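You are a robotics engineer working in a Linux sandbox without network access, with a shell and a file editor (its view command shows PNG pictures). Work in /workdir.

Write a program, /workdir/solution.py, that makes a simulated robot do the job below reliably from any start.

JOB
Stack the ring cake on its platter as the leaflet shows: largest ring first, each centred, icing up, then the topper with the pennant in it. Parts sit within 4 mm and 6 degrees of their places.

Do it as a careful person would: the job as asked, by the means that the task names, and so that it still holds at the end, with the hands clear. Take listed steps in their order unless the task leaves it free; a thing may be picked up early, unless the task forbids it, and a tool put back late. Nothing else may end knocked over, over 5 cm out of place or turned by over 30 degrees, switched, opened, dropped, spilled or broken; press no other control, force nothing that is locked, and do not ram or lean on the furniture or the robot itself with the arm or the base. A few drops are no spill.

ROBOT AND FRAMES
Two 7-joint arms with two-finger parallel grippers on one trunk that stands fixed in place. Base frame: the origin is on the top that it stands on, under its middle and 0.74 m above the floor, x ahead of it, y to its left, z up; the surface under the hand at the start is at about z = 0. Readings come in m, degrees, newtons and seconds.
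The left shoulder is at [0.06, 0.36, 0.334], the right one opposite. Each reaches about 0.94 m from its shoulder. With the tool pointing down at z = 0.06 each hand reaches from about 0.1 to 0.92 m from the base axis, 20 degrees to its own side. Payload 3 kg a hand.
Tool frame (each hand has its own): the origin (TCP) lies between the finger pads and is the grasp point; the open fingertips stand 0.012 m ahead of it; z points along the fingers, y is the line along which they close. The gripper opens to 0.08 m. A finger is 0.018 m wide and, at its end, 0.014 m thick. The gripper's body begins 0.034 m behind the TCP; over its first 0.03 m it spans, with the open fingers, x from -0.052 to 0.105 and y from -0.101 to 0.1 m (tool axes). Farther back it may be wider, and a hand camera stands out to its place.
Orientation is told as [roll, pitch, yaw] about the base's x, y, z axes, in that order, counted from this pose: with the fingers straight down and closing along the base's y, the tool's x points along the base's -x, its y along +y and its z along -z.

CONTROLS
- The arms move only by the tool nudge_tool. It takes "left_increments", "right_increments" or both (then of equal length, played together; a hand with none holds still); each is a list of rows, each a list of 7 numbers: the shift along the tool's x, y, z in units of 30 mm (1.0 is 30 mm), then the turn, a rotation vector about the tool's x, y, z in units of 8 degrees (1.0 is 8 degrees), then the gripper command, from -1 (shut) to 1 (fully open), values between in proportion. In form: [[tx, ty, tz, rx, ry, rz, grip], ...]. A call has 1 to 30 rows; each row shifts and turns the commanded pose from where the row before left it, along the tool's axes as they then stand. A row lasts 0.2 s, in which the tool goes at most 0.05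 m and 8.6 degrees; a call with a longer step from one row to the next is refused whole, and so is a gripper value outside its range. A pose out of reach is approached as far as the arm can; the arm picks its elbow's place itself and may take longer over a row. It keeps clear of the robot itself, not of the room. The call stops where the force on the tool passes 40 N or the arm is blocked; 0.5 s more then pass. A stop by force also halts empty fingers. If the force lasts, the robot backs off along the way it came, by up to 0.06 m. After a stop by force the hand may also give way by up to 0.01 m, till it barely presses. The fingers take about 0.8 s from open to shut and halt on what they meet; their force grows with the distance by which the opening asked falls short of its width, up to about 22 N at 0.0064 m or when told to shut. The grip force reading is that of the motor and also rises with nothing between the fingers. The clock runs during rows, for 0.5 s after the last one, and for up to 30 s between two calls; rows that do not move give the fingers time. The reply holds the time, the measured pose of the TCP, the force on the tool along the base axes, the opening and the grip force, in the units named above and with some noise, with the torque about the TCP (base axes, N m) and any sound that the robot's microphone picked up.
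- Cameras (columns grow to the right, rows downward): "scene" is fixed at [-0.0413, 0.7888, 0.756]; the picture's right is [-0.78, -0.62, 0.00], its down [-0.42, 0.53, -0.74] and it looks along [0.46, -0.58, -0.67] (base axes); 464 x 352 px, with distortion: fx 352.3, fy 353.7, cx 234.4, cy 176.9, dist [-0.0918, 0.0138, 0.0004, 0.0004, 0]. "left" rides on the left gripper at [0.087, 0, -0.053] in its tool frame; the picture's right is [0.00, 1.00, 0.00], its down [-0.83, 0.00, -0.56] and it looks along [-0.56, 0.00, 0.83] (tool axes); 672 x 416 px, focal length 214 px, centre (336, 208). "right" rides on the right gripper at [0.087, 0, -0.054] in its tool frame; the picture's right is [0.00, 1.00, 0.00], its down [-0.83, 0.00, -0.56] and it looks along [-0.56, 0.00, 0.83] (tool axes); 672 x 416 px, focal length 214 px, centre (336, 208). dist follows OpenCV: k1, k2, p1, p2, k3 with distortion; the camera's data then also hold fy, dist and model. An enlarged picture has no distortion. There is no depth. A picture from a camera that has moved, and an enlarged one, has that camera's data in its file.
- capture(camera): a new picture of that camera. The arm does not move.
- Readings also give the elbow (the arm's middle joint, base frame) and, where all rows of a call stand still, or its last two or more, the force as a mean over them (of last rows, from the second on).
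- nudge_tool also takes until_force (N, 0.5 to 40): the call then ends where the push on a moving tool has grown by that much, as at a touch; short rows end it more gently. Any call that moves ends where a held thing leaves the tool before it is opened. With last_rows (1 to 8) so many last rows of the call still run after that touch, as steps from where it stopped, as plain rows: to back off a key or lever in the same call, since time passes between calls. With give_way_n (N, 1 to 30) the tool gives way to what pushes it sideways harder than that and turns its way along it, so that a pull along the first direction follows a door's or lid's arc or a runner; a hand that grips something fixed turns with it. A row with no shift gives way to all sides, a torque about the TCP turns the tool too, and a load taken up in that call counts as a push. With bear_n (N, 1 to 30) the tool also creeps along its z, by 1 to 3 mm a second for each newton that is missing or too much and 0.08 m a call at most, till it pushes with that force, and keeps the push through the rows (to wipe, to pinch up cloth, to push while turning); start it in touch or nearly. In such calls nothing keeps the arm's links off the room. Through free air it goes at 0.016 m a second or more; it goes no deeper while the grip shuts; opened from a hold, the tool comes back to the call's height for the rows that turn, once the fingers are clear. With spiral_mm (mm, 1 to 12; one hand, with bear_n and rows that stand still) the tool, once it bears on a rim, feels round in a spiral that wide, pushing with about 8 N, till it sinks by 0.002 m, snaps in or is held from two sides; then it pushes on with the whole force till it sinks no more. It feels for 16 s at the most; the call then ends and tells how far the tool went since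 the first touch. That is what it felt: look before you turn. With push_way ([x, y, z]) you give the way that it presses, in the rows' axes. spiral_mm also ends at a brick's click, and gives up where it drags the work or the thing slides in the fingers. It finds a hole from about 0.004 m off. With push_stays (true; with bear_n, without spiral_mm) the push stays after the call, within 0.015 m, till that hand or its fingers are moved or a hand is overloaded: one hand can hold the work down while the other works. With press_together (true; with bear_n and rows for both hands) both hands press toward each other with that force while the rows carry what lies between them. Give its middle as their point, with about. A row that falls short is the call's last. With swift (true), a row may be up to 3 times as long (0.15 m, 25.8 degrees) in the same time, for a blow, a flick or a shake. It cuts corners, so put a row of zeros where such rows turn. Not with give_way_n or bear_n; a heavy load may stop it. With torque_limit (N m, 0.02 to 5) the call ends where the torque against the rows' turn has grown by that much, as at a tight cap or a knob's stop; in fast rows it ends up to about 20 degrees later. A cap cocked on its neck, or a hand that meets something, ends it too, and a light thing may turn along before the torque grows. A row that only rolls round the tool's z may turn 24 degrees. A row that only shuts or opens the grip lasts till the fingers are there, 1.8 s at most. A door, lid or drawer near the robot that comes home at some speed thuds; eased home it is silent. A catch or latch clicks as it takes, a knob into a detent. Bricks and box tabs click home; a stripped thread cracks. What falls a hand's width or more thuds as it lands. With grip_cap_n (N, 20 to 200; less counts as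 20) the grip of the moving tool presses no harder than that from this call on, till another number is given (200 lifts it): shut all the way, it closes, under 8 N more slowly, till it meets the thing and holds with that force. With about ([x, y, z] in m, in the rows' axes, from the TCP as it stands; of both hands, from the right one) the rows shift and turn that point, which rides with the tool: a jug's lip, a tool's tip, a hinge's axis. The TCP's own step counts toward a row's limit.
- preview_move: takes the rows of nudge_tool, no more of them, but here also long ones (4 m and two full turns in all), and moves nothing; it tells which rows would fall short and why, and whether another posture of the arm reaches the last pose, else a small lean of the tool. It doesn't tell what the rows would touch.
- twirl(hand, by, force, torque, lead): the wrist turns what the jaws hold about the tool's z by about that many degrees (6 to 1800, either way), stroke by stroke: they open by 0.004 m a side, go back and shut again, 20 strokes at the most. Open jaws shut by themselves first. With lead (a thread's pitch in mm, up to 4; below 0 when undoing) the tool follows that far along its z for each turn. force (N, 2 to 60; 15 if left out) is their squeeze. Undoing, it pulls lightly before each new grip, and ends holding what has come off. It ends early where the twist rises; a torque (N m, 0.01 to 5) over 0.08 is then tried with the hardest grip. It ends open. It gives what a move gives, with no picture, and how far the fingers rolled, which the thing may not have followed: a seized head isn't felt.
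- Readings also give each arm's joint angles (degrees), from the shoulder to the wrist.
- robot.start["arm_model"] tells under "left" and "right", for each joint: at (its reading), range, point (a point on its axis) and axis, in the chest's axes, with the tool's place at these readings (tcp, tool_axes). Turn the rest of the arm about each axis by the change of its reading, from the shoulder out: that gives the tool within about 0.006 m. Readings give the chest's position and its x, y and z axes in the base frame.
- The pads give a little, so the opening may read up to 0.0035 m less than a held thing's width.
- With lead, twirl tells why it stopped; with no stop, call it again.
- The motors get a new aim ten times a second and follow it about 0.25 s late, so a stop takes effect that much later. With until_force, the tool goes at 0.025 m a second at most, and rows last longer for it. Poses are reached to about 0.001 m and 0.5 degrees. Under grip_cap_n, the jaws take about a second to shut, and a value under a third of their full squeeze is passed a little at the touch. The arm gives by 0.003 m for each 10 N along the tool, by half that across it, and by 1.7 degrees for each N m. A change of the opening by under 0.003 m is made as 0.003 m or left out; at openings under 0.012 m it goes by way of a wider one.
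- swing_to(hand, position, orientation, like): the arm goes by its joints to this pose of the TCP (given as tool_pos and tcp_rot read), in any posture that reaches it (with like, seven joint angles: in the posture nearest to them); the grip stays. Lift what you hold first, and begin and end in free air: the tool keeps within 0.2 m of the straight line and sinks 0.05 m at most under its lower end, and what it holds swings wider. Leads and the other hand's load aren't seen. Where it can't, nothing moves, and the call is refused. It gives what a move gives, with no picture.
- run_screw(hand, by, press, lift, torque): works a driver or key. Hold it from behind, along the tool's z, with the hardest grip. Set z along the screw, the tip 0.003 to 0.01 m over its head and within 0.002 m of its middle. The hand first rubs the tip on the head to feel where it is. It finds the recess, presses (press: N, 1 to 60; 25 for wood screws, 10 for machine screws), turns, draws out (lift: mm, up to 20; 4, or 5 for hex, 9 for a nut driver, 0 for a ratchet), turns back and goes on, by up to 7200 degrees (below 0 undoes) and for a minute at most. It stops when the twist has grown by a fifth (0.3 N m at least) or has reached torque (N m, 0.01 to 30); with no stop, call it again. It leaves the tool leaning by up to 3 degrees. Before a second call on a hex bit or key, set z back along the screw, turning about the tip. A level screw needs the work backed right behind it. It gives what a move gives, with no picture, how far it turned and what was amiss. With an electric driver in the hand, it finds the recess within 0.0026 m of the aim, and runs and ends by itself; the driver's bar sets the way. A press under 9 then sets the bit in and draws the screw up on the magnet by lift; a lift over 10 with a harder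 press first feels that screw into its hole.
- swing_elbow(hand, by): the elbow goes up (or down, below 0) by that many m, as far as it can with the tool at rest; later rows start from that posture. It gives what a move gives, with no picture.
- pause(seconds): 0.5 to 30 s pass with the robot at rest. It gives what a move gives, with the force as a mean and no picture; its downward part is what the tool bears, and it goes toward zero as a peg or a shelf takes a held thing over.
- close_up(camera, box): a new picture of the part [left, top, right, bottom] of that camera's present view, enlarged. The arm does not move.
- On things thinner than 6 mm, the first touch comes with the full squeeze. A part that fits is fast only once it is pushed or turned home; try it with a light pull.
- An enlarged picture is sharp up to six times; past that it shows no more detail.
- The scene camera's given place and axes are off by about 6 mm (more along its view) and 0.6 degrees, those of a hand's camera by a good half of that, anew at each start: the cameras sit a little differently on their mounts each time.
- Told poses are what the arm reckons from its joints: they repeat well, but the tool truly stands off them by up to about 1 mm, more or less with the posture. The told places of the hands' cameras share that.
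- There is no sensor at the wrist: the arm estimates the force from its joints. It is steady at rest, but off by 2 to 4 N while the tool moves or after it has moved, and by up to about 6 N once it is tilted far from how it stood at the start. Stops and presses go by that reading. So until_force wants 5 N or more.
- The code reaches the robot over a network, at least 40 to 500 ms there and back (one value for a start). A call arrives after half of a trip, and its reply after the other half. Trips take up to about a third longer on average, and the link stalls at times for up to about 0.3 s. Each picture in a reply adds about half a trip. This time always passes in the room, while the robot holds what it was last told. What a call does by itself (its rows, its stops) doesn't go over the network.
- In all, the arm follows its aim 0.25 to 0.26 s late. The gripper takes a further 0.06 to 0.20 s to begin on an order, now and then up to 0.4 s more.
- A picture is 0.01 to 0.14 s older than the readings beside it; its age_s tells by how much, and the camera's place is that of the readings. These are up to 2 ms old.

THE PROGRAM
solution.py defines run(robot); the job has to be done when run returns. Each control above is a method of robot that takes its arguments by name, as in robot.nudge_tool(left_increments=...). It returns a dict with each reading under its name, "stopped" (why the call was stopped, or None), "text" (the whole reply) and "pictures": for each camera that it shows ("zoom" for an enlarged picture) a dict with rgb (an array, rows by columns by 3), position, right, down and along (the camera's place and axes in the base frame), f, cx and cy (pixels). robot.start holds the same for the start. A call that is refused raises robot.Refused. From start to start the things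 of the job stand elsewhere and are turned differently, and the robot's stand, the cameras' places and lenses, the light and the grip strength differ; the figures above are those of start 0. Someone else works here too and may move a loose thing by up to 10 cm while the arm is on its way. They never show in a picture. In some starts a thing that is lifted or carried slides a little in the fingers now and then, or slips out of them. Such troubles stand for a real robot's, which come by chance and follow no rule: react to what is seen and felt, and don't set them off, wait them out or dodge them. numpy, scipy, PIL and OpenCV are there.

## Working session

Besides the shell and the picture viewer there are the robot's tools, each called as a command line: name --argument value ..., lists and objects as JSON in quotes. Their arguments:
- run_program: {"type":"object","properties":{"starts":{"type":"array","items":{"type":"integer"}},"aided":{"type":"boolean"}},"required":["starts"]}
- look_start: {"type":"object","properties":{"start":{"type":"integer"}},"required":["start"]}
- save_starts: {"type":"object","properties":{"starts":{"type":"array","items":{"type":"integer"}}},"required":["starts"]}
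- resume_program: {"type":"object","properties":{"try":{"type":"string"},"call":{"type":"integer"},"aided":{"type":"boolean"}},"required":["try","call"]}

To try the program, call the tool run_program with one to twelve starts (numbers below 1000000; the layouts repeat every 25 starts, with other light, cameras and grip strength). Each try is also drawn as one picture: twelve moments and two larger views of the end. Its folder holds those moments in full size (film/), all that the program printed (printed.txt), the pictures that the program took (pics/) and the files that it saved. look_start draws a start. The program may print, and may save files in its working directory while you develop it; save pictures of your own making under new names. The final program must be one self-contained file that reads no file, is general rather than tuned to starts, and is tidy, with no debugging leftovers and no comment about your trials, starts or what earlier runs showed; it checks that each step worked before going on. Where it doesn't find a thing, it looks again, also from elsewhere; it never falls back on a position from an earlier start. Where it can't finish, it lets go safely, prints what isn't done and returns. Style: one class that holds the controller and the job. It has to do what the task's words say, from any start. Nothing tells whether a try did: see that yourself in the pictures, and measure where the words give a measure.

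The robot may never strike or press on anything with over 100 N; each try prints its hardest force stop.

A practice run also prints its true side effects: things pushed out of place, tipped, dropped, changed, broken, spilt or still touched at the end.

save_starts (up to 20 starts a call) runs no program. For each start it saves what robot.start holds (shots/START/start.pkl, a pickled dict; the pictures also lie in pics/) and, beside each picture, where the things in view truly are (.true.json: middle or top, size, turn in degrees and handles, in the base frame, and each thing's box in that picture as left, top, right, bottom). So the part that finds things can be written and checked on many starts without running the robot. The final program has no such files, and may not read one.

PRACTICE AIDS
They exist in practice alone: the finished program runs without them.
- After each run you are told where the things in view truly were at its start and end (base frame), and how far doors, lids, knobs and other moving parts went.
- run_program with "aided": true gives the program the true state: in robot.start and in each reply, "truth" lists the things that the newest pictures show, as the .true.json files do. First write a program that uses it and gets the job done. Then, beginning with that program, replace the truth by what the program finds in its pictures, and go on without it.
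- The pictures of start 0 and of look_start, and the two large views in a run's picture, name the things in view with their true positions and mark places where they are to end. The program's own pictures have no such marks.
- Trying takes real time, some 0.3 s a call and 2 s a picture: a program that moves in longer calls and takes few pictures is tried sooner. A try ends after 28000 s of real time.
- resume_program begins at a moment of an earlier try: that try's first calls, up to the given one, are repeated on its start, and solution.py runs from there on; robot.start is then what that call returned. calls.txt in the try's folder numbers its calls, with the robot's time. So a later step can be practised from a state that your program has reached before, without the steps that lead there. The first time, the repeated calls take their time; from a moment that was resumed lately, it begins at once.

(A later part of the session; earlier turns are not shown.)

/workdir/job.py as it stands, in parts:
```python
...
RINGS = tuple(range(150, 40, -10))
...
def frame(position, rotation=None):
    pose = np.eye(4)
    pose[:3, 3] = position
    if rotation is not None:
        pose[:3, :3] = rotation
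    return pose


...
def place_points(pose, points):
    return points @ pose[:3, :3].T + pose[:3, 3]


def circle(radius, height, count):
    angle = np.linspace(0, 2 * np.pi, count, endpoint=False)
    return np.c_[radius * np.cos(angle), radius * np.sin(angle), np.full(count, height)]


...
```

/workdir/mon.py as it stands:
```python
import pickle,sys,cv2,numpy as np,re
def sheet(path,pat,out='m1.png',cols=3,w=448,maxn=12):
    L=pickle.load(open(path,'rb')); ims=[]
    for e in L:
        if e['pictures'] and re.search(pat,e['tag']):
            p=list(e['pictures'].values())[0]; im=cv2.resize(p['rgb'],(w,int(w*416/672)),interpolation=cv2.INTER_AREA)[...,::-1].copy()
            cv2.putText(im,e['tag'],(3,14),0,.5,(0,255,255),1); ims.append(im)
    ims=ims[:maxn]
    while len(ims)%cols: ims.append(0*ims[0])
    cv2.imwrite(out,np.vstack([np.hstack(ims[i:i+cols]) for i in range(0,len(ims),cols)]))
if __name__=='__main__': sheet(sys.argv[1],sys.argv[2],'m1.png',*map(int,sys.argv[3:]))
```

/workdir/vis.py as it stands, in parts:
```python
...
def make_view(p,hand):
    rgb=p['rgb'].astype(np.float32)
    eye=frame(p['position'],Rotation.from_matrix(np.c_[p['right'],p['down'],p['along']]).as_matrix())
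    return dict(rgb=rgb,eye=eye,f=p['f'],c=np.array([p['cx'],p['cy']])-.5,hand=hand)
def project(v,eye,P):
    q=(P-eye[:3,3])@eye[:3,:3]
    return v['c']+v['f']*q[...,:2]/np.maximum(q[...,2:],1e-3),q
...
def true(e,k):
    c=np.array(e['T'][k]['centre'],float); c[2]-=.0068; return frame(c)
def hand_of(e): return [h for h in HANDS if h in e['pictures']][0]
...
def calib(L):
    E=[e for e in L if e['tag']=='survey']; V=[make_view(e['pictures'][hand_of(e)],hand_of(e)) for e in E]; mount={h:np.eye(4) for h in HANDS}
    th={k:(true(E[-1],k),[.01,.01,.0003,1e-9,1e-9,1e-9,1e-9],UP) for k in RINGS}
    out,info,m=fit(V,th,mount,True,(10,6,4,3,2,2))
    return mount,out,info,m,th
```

View /workdir/m1.png

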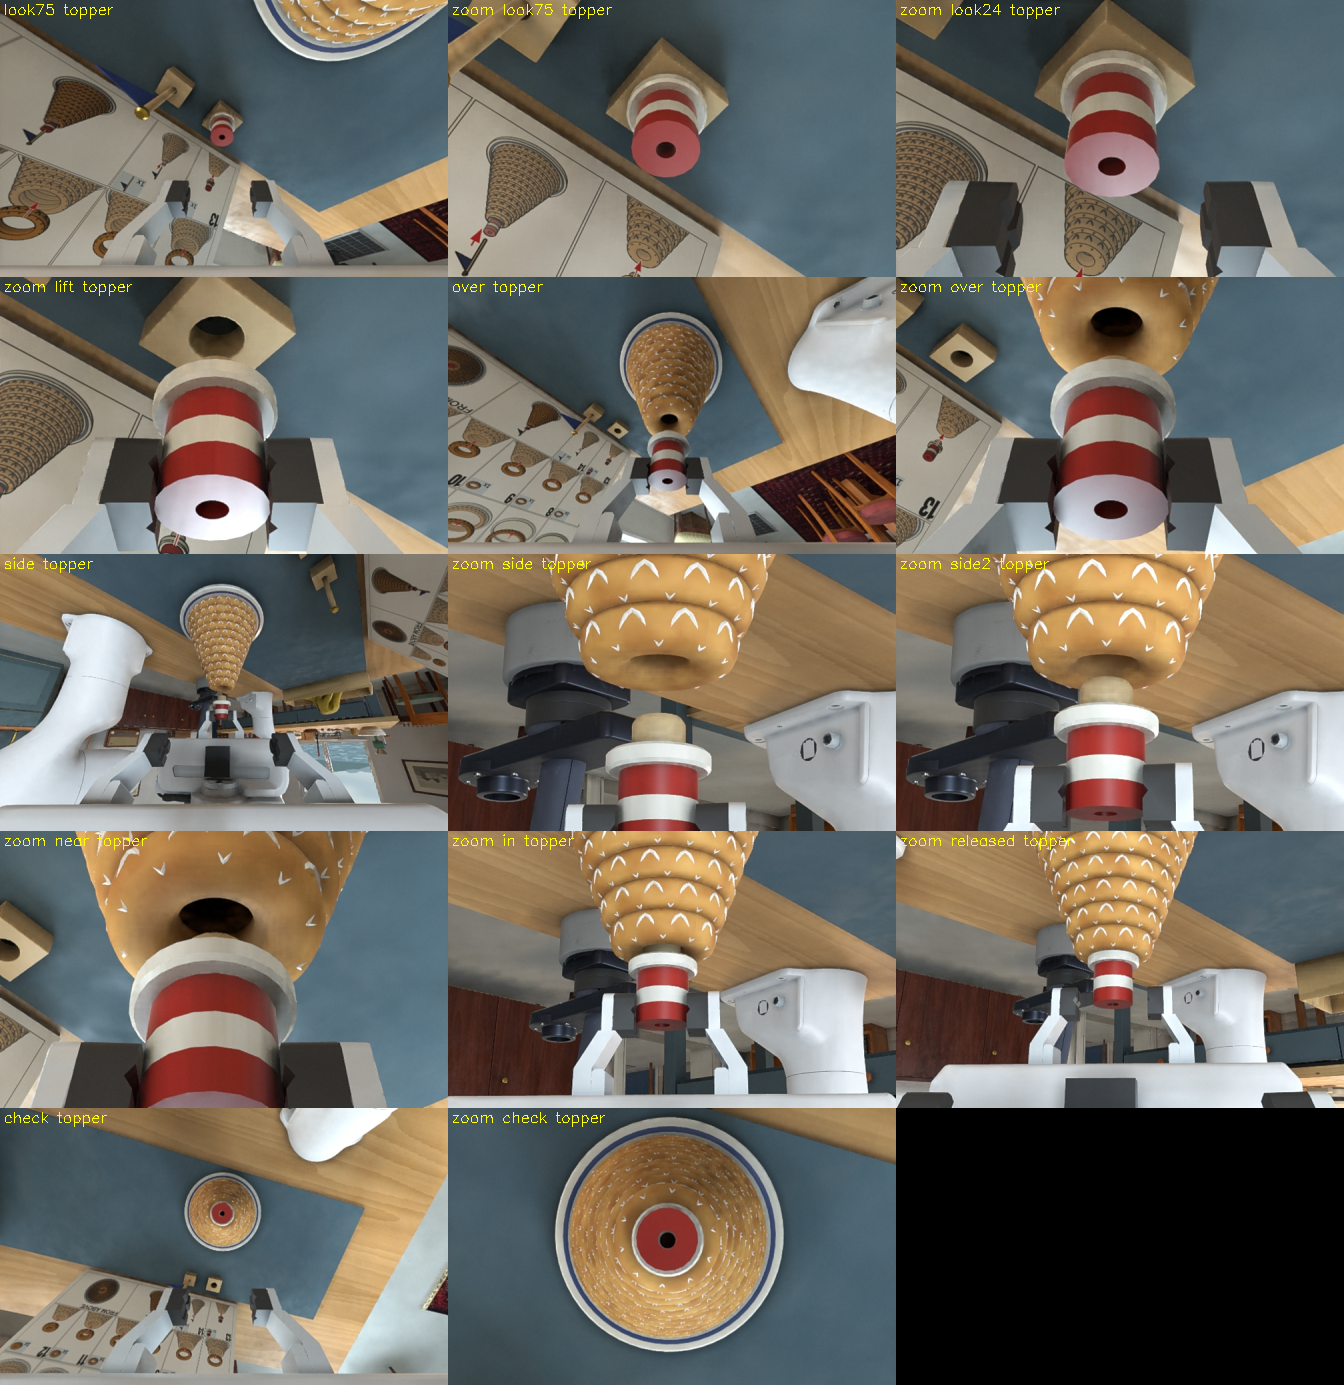

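```bash
cd /workdir; python3 mon.py runs/015_start8/log.pkl '^zoom.*pennant|^(over|look75|lift) pennant' 3 448 15
```

```text
(no output)
```

View /workdir/m1.png

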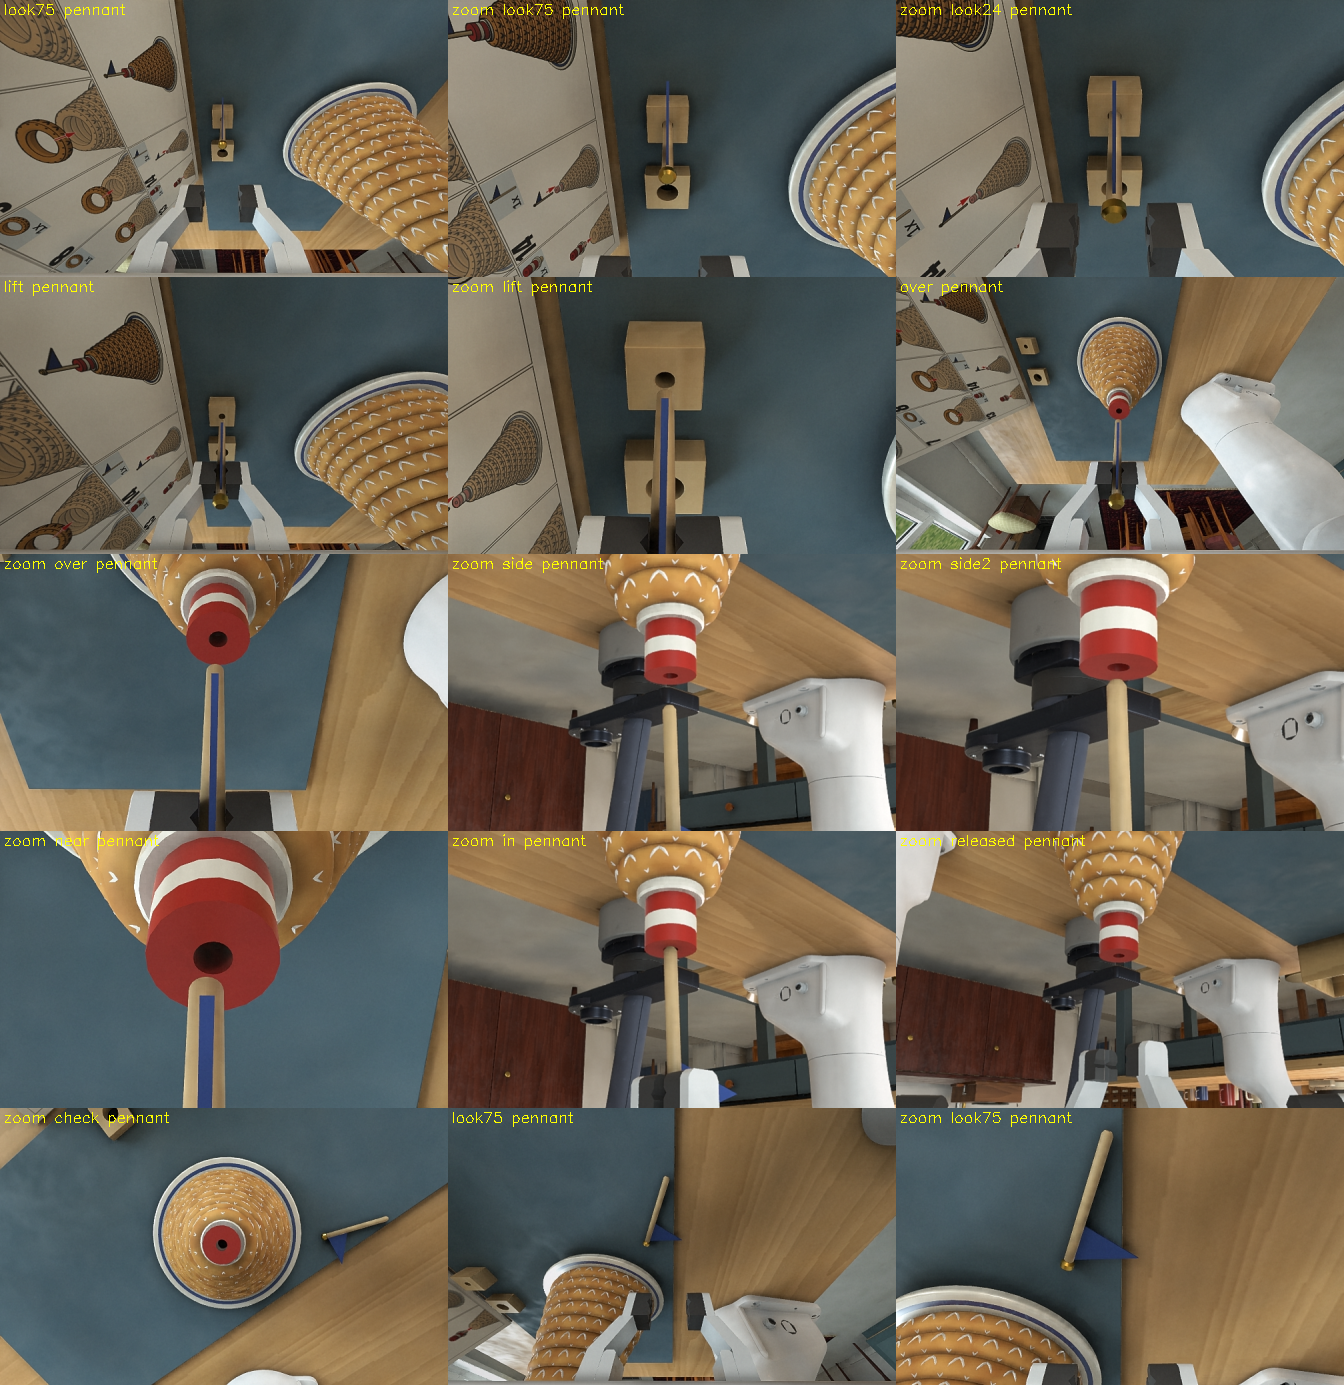

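```bash
cd /workdir; cat > col.py <<'E'
import pickle,numpy as np,cv2,glob
from vis import *
def samp(v,P):
    u,q=project(v,v['eye'],P); ok=(u[:,0]>2)&(u[:,0]<669)&(u[:,1]>2)&(u[:,1]<255)&(q[:,2]>0)
    return v['rgb'][np.round(u[ok,1]).astype(int),np.round(u[ok,0]).astype(int)]
for path in sorted(glob.glob('runs/009_start*/log.pkl')):
    L=pickle.load(open(path,'rb')); E=[e for e in L if e['tag']=='survey']; mount=calib(L)[0]; T=E[-1]['T']; by=T['platter']['centre'][1]-.105
    for e in (E[0],E[3]):
        h=hand_of(e); v=make_view(e['pictures'][h],h); v['eye']=v['eye']@mount[h]; out=[]
        ring=np.vstack([place_points(true(E[-1],D),circle(D/2000-.009,.012,40)) for D in RINGS])
        board=np.vstack([place_points(true(E[-1],D),circle(.01,0,10)) for D in RINGS[1:6]])
        table=np.array([[x,y,0] for x in(.15,.17) for y in np.arange(-.25,.7,.02) if abs(abs(y)-.36)>.12])
        pl=place_points(frame(np.add(T['platter']['centre'],[0,0,.01])),circle(.05,0,30)); bl=place_points(frame(np.add(T['platter']['centre'],[0,0,.01])),circle(.0812,0,30))
        top=place_points(frame(np.add(T['topper']['centre'],[0,0,.02])),circle(.008,0,12))
        for n,P in(('ring',ring),('board',board),('table',table),('plat',pl),('line',bl),('top',top)):
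            c=samp(v,P)
            if len(c)<3: continue
            l=np.log(c+8); a=l[:,0]-l[:,2]; b=l[:,0]-l[:,1]
            out.append('%s %3.0f %5.2f±%.2f %5.2f'%(n,np.median(c.mean(1)),np.median(a),1.48*np.median(abs(a-np.median(a))),np.median(b)))
        print(path[14:16],h[0],' | '.join(out))
E
python3 col.py
```

```text
0/ l ring 107  0.79±0.06  0.26 | board  64 -0.28±0.06 -0.23 | table 103  0.56±0.03  0.18 | plat 186  0.00±0.02 -0.05 | line  72 -0.45±0.07 -0.18 | top  66  1.13±0.03  1.02
0/ r ring 116  0.77±0.06  0.25 | board  76 -0.33±0.04 -0.25 | table 128  0.52±0.03  0.14 | plat 237 -0.07±0.01 -0.08 | line 147 -0.25±0.05 -0.12 | top 100  0.80±0.02  0.78
1/ l ring 105  0.84±0.05  0.31 | board  69 -0.26±0.05 -0.18 | table  99  0.59±0.03  0.22 | plat 178  0.03±0.01 -0.01 | line  68 -0.43±0.12 -0.14 | top  68  1.05±0.05  0.95
1/ r ring 101  0.86±0.05  0.32 | board  66 -0.24±0.03 -0.17 | table 100  0.61±0.03  0.23 | plat 180  0.02±0.01 -0.01 | line  92 -0.25±0.11 -0.07 | top  80  0.77±0.02  0.75
2/ l ring 115  0.90±0.06  0.33 | board  74 -0.16±0.04 -0.16 | table 118  0.68±0.03  0.24 | plat 194  0.12±0.01  0.02 | line  76 -0.24±0.09 -0.06 | top  68  1.23±0.06  1.06
2/ r ring 110  0.86±0.06  0.29 | board  72 -0.23±0.03 -0.20 | table 116  0.62±0.04  0.19 | plat 203  0.03±0.01 -0.03 | line  64 -0.59±0.12 -0.22
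3/ l ring  99  0.83±0.05  0.31 | board  64 -0.27±0.04 -0.19 | table  98  0.58±0.02  0.22 | plat 166  0.02±0.01 -0.01 | line  64 -0.40±0.13 -0.12 | top  61  1.07±0.01  0.99
3/ r ring 118  0.83±0.05  0.30 | board  81 -0.30±0.03 -0.21 | table 115  0.58±0.03  0.21 | plat 210  0.01±0.01 -0.03 | line 113 -0.26±0.10 -0.09
4/ l ring 127  0.83±0.05  0.29 | board  92 -0.23±0.02 -0.19 | table 125  0.60±0.03  0.19 | plat 192  0.07±0.01 -0.02 | line 122 -0.07±0.06 -0.04 | top  66  1.11±0.06  0.95
4/ r ring 128  0.91±0.06  0.31 | board  78 -0.22±0.02 -0.18 | table 116  0.64±0.02  0.21 | plat 180  0.09±0.02 -0.01 | line  76 -0.25±0.09 -0.09 | top  61  1.15±0.00  1.00
5/ l ring 111  0.83±0.06  0.32 | board  64 -0.20±0.07 -0.15 | table 113  0.63±0.04  0.25 | plat 196  0.06±0.01  0.00 | line  83 -0.25±0.11 -0.06 | top  64  1.17±0.02  1.05
5/ r ring 105  0.89±0.06  0.34 | board  64 -0.18±0.04 -0.13 | table 123  0.65±0.04  0.25 | plat 232  0.05±0.01 -0.00 | line 124 -0.12±0.06 -0.04
6/ l ring  99  0.85±0.08  0.31 | board  62 -0.23±0.02 -0.18 | table 106  0.62±0.03  0.22 | plat 154  0.08±0.01  0.00 | line  53 -0.39±0.10 -0.14 | top  49  1.23±0.04  1.06
6/ r ring 102  0.85±0.06  0.32 | board  63 -0.23±0.02 -0.18 | table 101  0.65±0.04  0.25 | plat 154  0.08±0.01  0.01 | line 113 -0.03±0.06 -0.01
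7/ l ring 106  0.83±0.06  0.32 | board  64 -0.22±0.06 -0.17 | table 111  0.62±0.03  0.23 | plat 187  0.04±0.01 -0.01 | line  77 -0.28±0.12 -0.08 | top  62  1.21±0.02  1.08
7/ r ring 109  0.92±0.11  0.34 | board  60 -0.21±0.05 -0.16 | table 119  0.65±0.09  0.24 | plat 206  0.03±0.01 -0.02 | line  87 -0.34±0.16 -0.11
8/ l ring  91  0.88±0.05  0.34 | board  59 -0.20±0.05 -0.16 | table  89  0.65±0.03  0.25 | plat 156  0.09±0.01  0.01 | line  78 -0.17±0.12 -0.04 | top  56  1.15±0.01  1.01
8/ r ring  96  0.87±0.06  0.32 | board  66 -0.25±0.02 -0.20 | table 102  0.63±0.03  0.23 | plat 172  0.03±0.01 -0.02 | line  66 -0.48±0.11 -0.16
9/ l ring 117  0.83±0.05  0.29 | board  76 -0.26±0.02 -0.21 | table 118  0.59±0.03  0.20 | plat 193  0.04±0.01 -0.02 | line  82 -0.30±0.13 -0.11 | top  69  1.07±0.03  0.97
9/ r ring 122  0.82±0.05  0.27 | board  77 -0.30±0.03 -0.22 | table 124  0.55±0.02  0.17 | plat 203  0.01±0.02 -0.04 | line  98 -0.30±0.13 -0.12 | top  69  1.11±0.01  0.99
```

```bash
cd /workdir; python3 mon.py runs/009_start7/log.pkl '^survey' 2 672 6
```

```text
(no output)
```

View /workdir/m1.png

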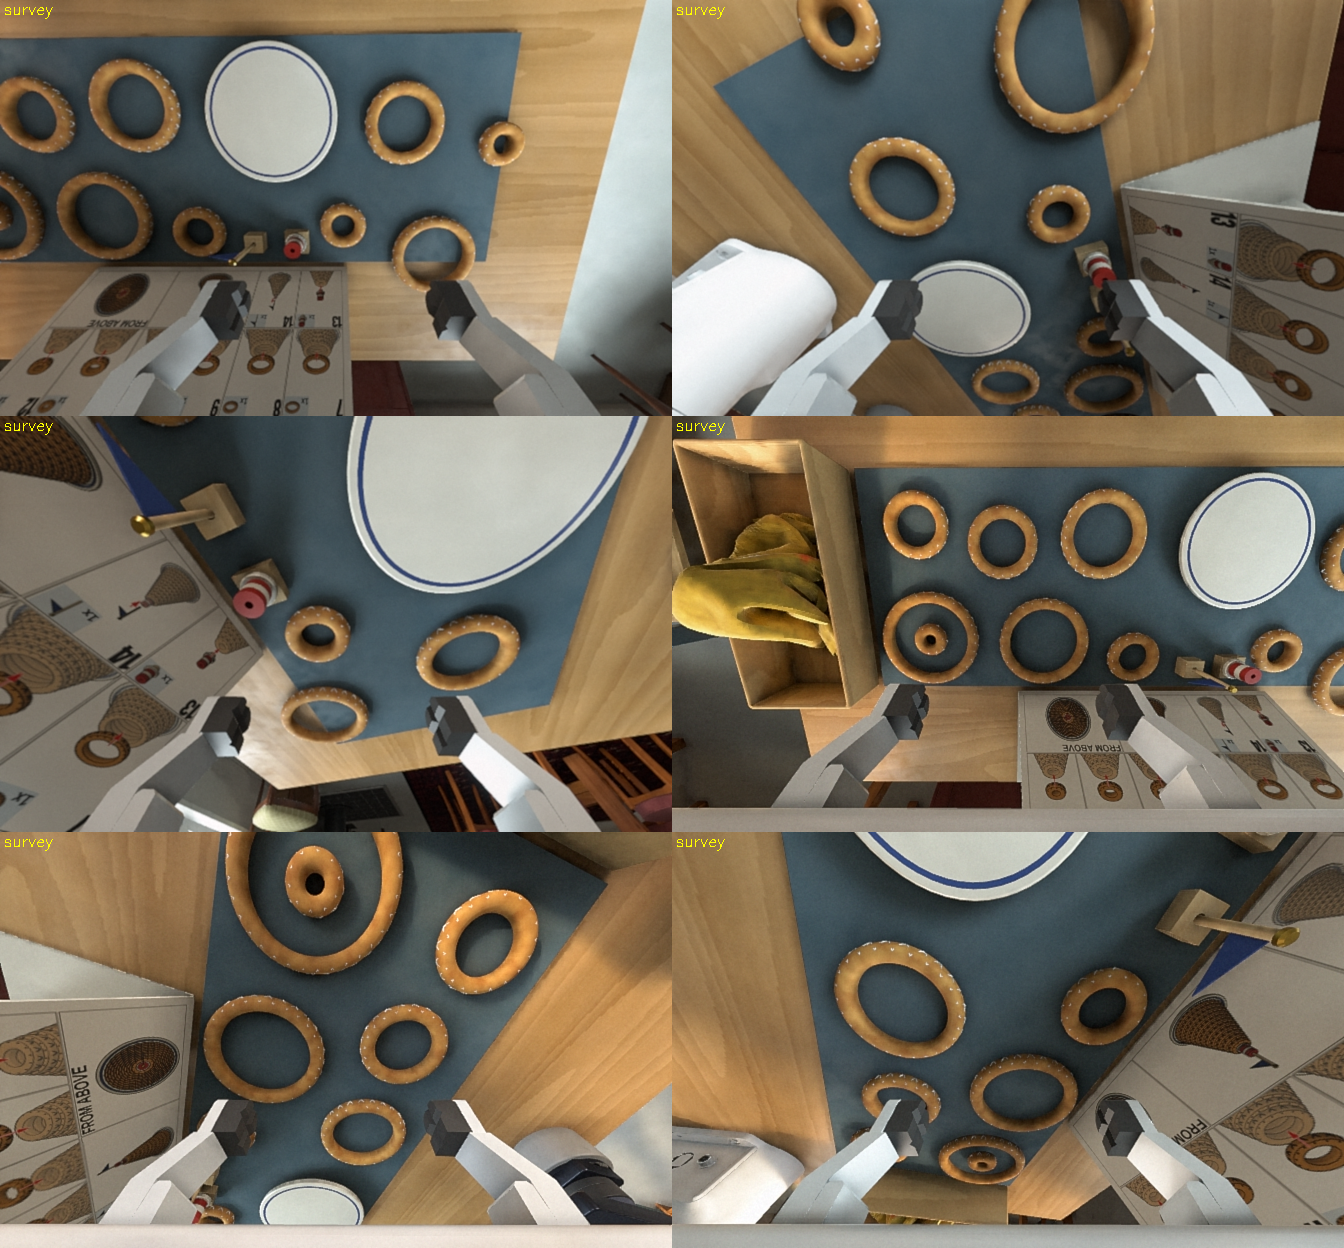

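```bash
cd /workdir; python3 - <<'E'
import pickle,cv2,numpy as np
from vis import *
L=pickle.load(open('runs/015_start5/log.pkl','rb')); ims=[]
for e in L:
    if e['tag'].startswith('check') and e['tag'][6:].isdigit():
        h=hand_of(e); v=make_view(e['pictures'][h],h); D=int(e['tag'][6:]); u,q=project(v,v['eye'],np.array(e['T'][D]['centre'])[None]); u=u[0].astype(int); r=85
        im=cv2.copyMakeBorder(e['pictures'][h]['rgb'],r,r,r,r,0)[u[1]:u[1]+2*r,u[0]:u[0]+2*r]; ims.append(cv2.resize(im,(224,224),interpolation=cv2.INTER_CUBIC))
ims.append(0*ims[0]); A=np.vstack([np.hstack(ims[:6]),np.hstack(ims[6:12])])
ims=[]; seen=set()
for e in L:
    if e['tag'] in('lift 150','over 150','over 130','lift 110','over 110','over 90','lift 70','over 70','over 50') and e['tag'] not in seen:
        seen.add(e['tag']); im=cv2.resize(e['pictures'][hand_of(e)]['rgb'],(448,277),interpolation=cv2.INTER_AREA); cv2.putText(im,e['tag'],(3,14),0,.5,(255,255,0),1); ims.append(im)
B=np.vstack([np.hstack(ims[i:i+3]) for i in(0,3,6)]); cv2.imwrite('m1.png',np.vstack([A,B])[...,::-1])
E
```

```text
(no output)
```

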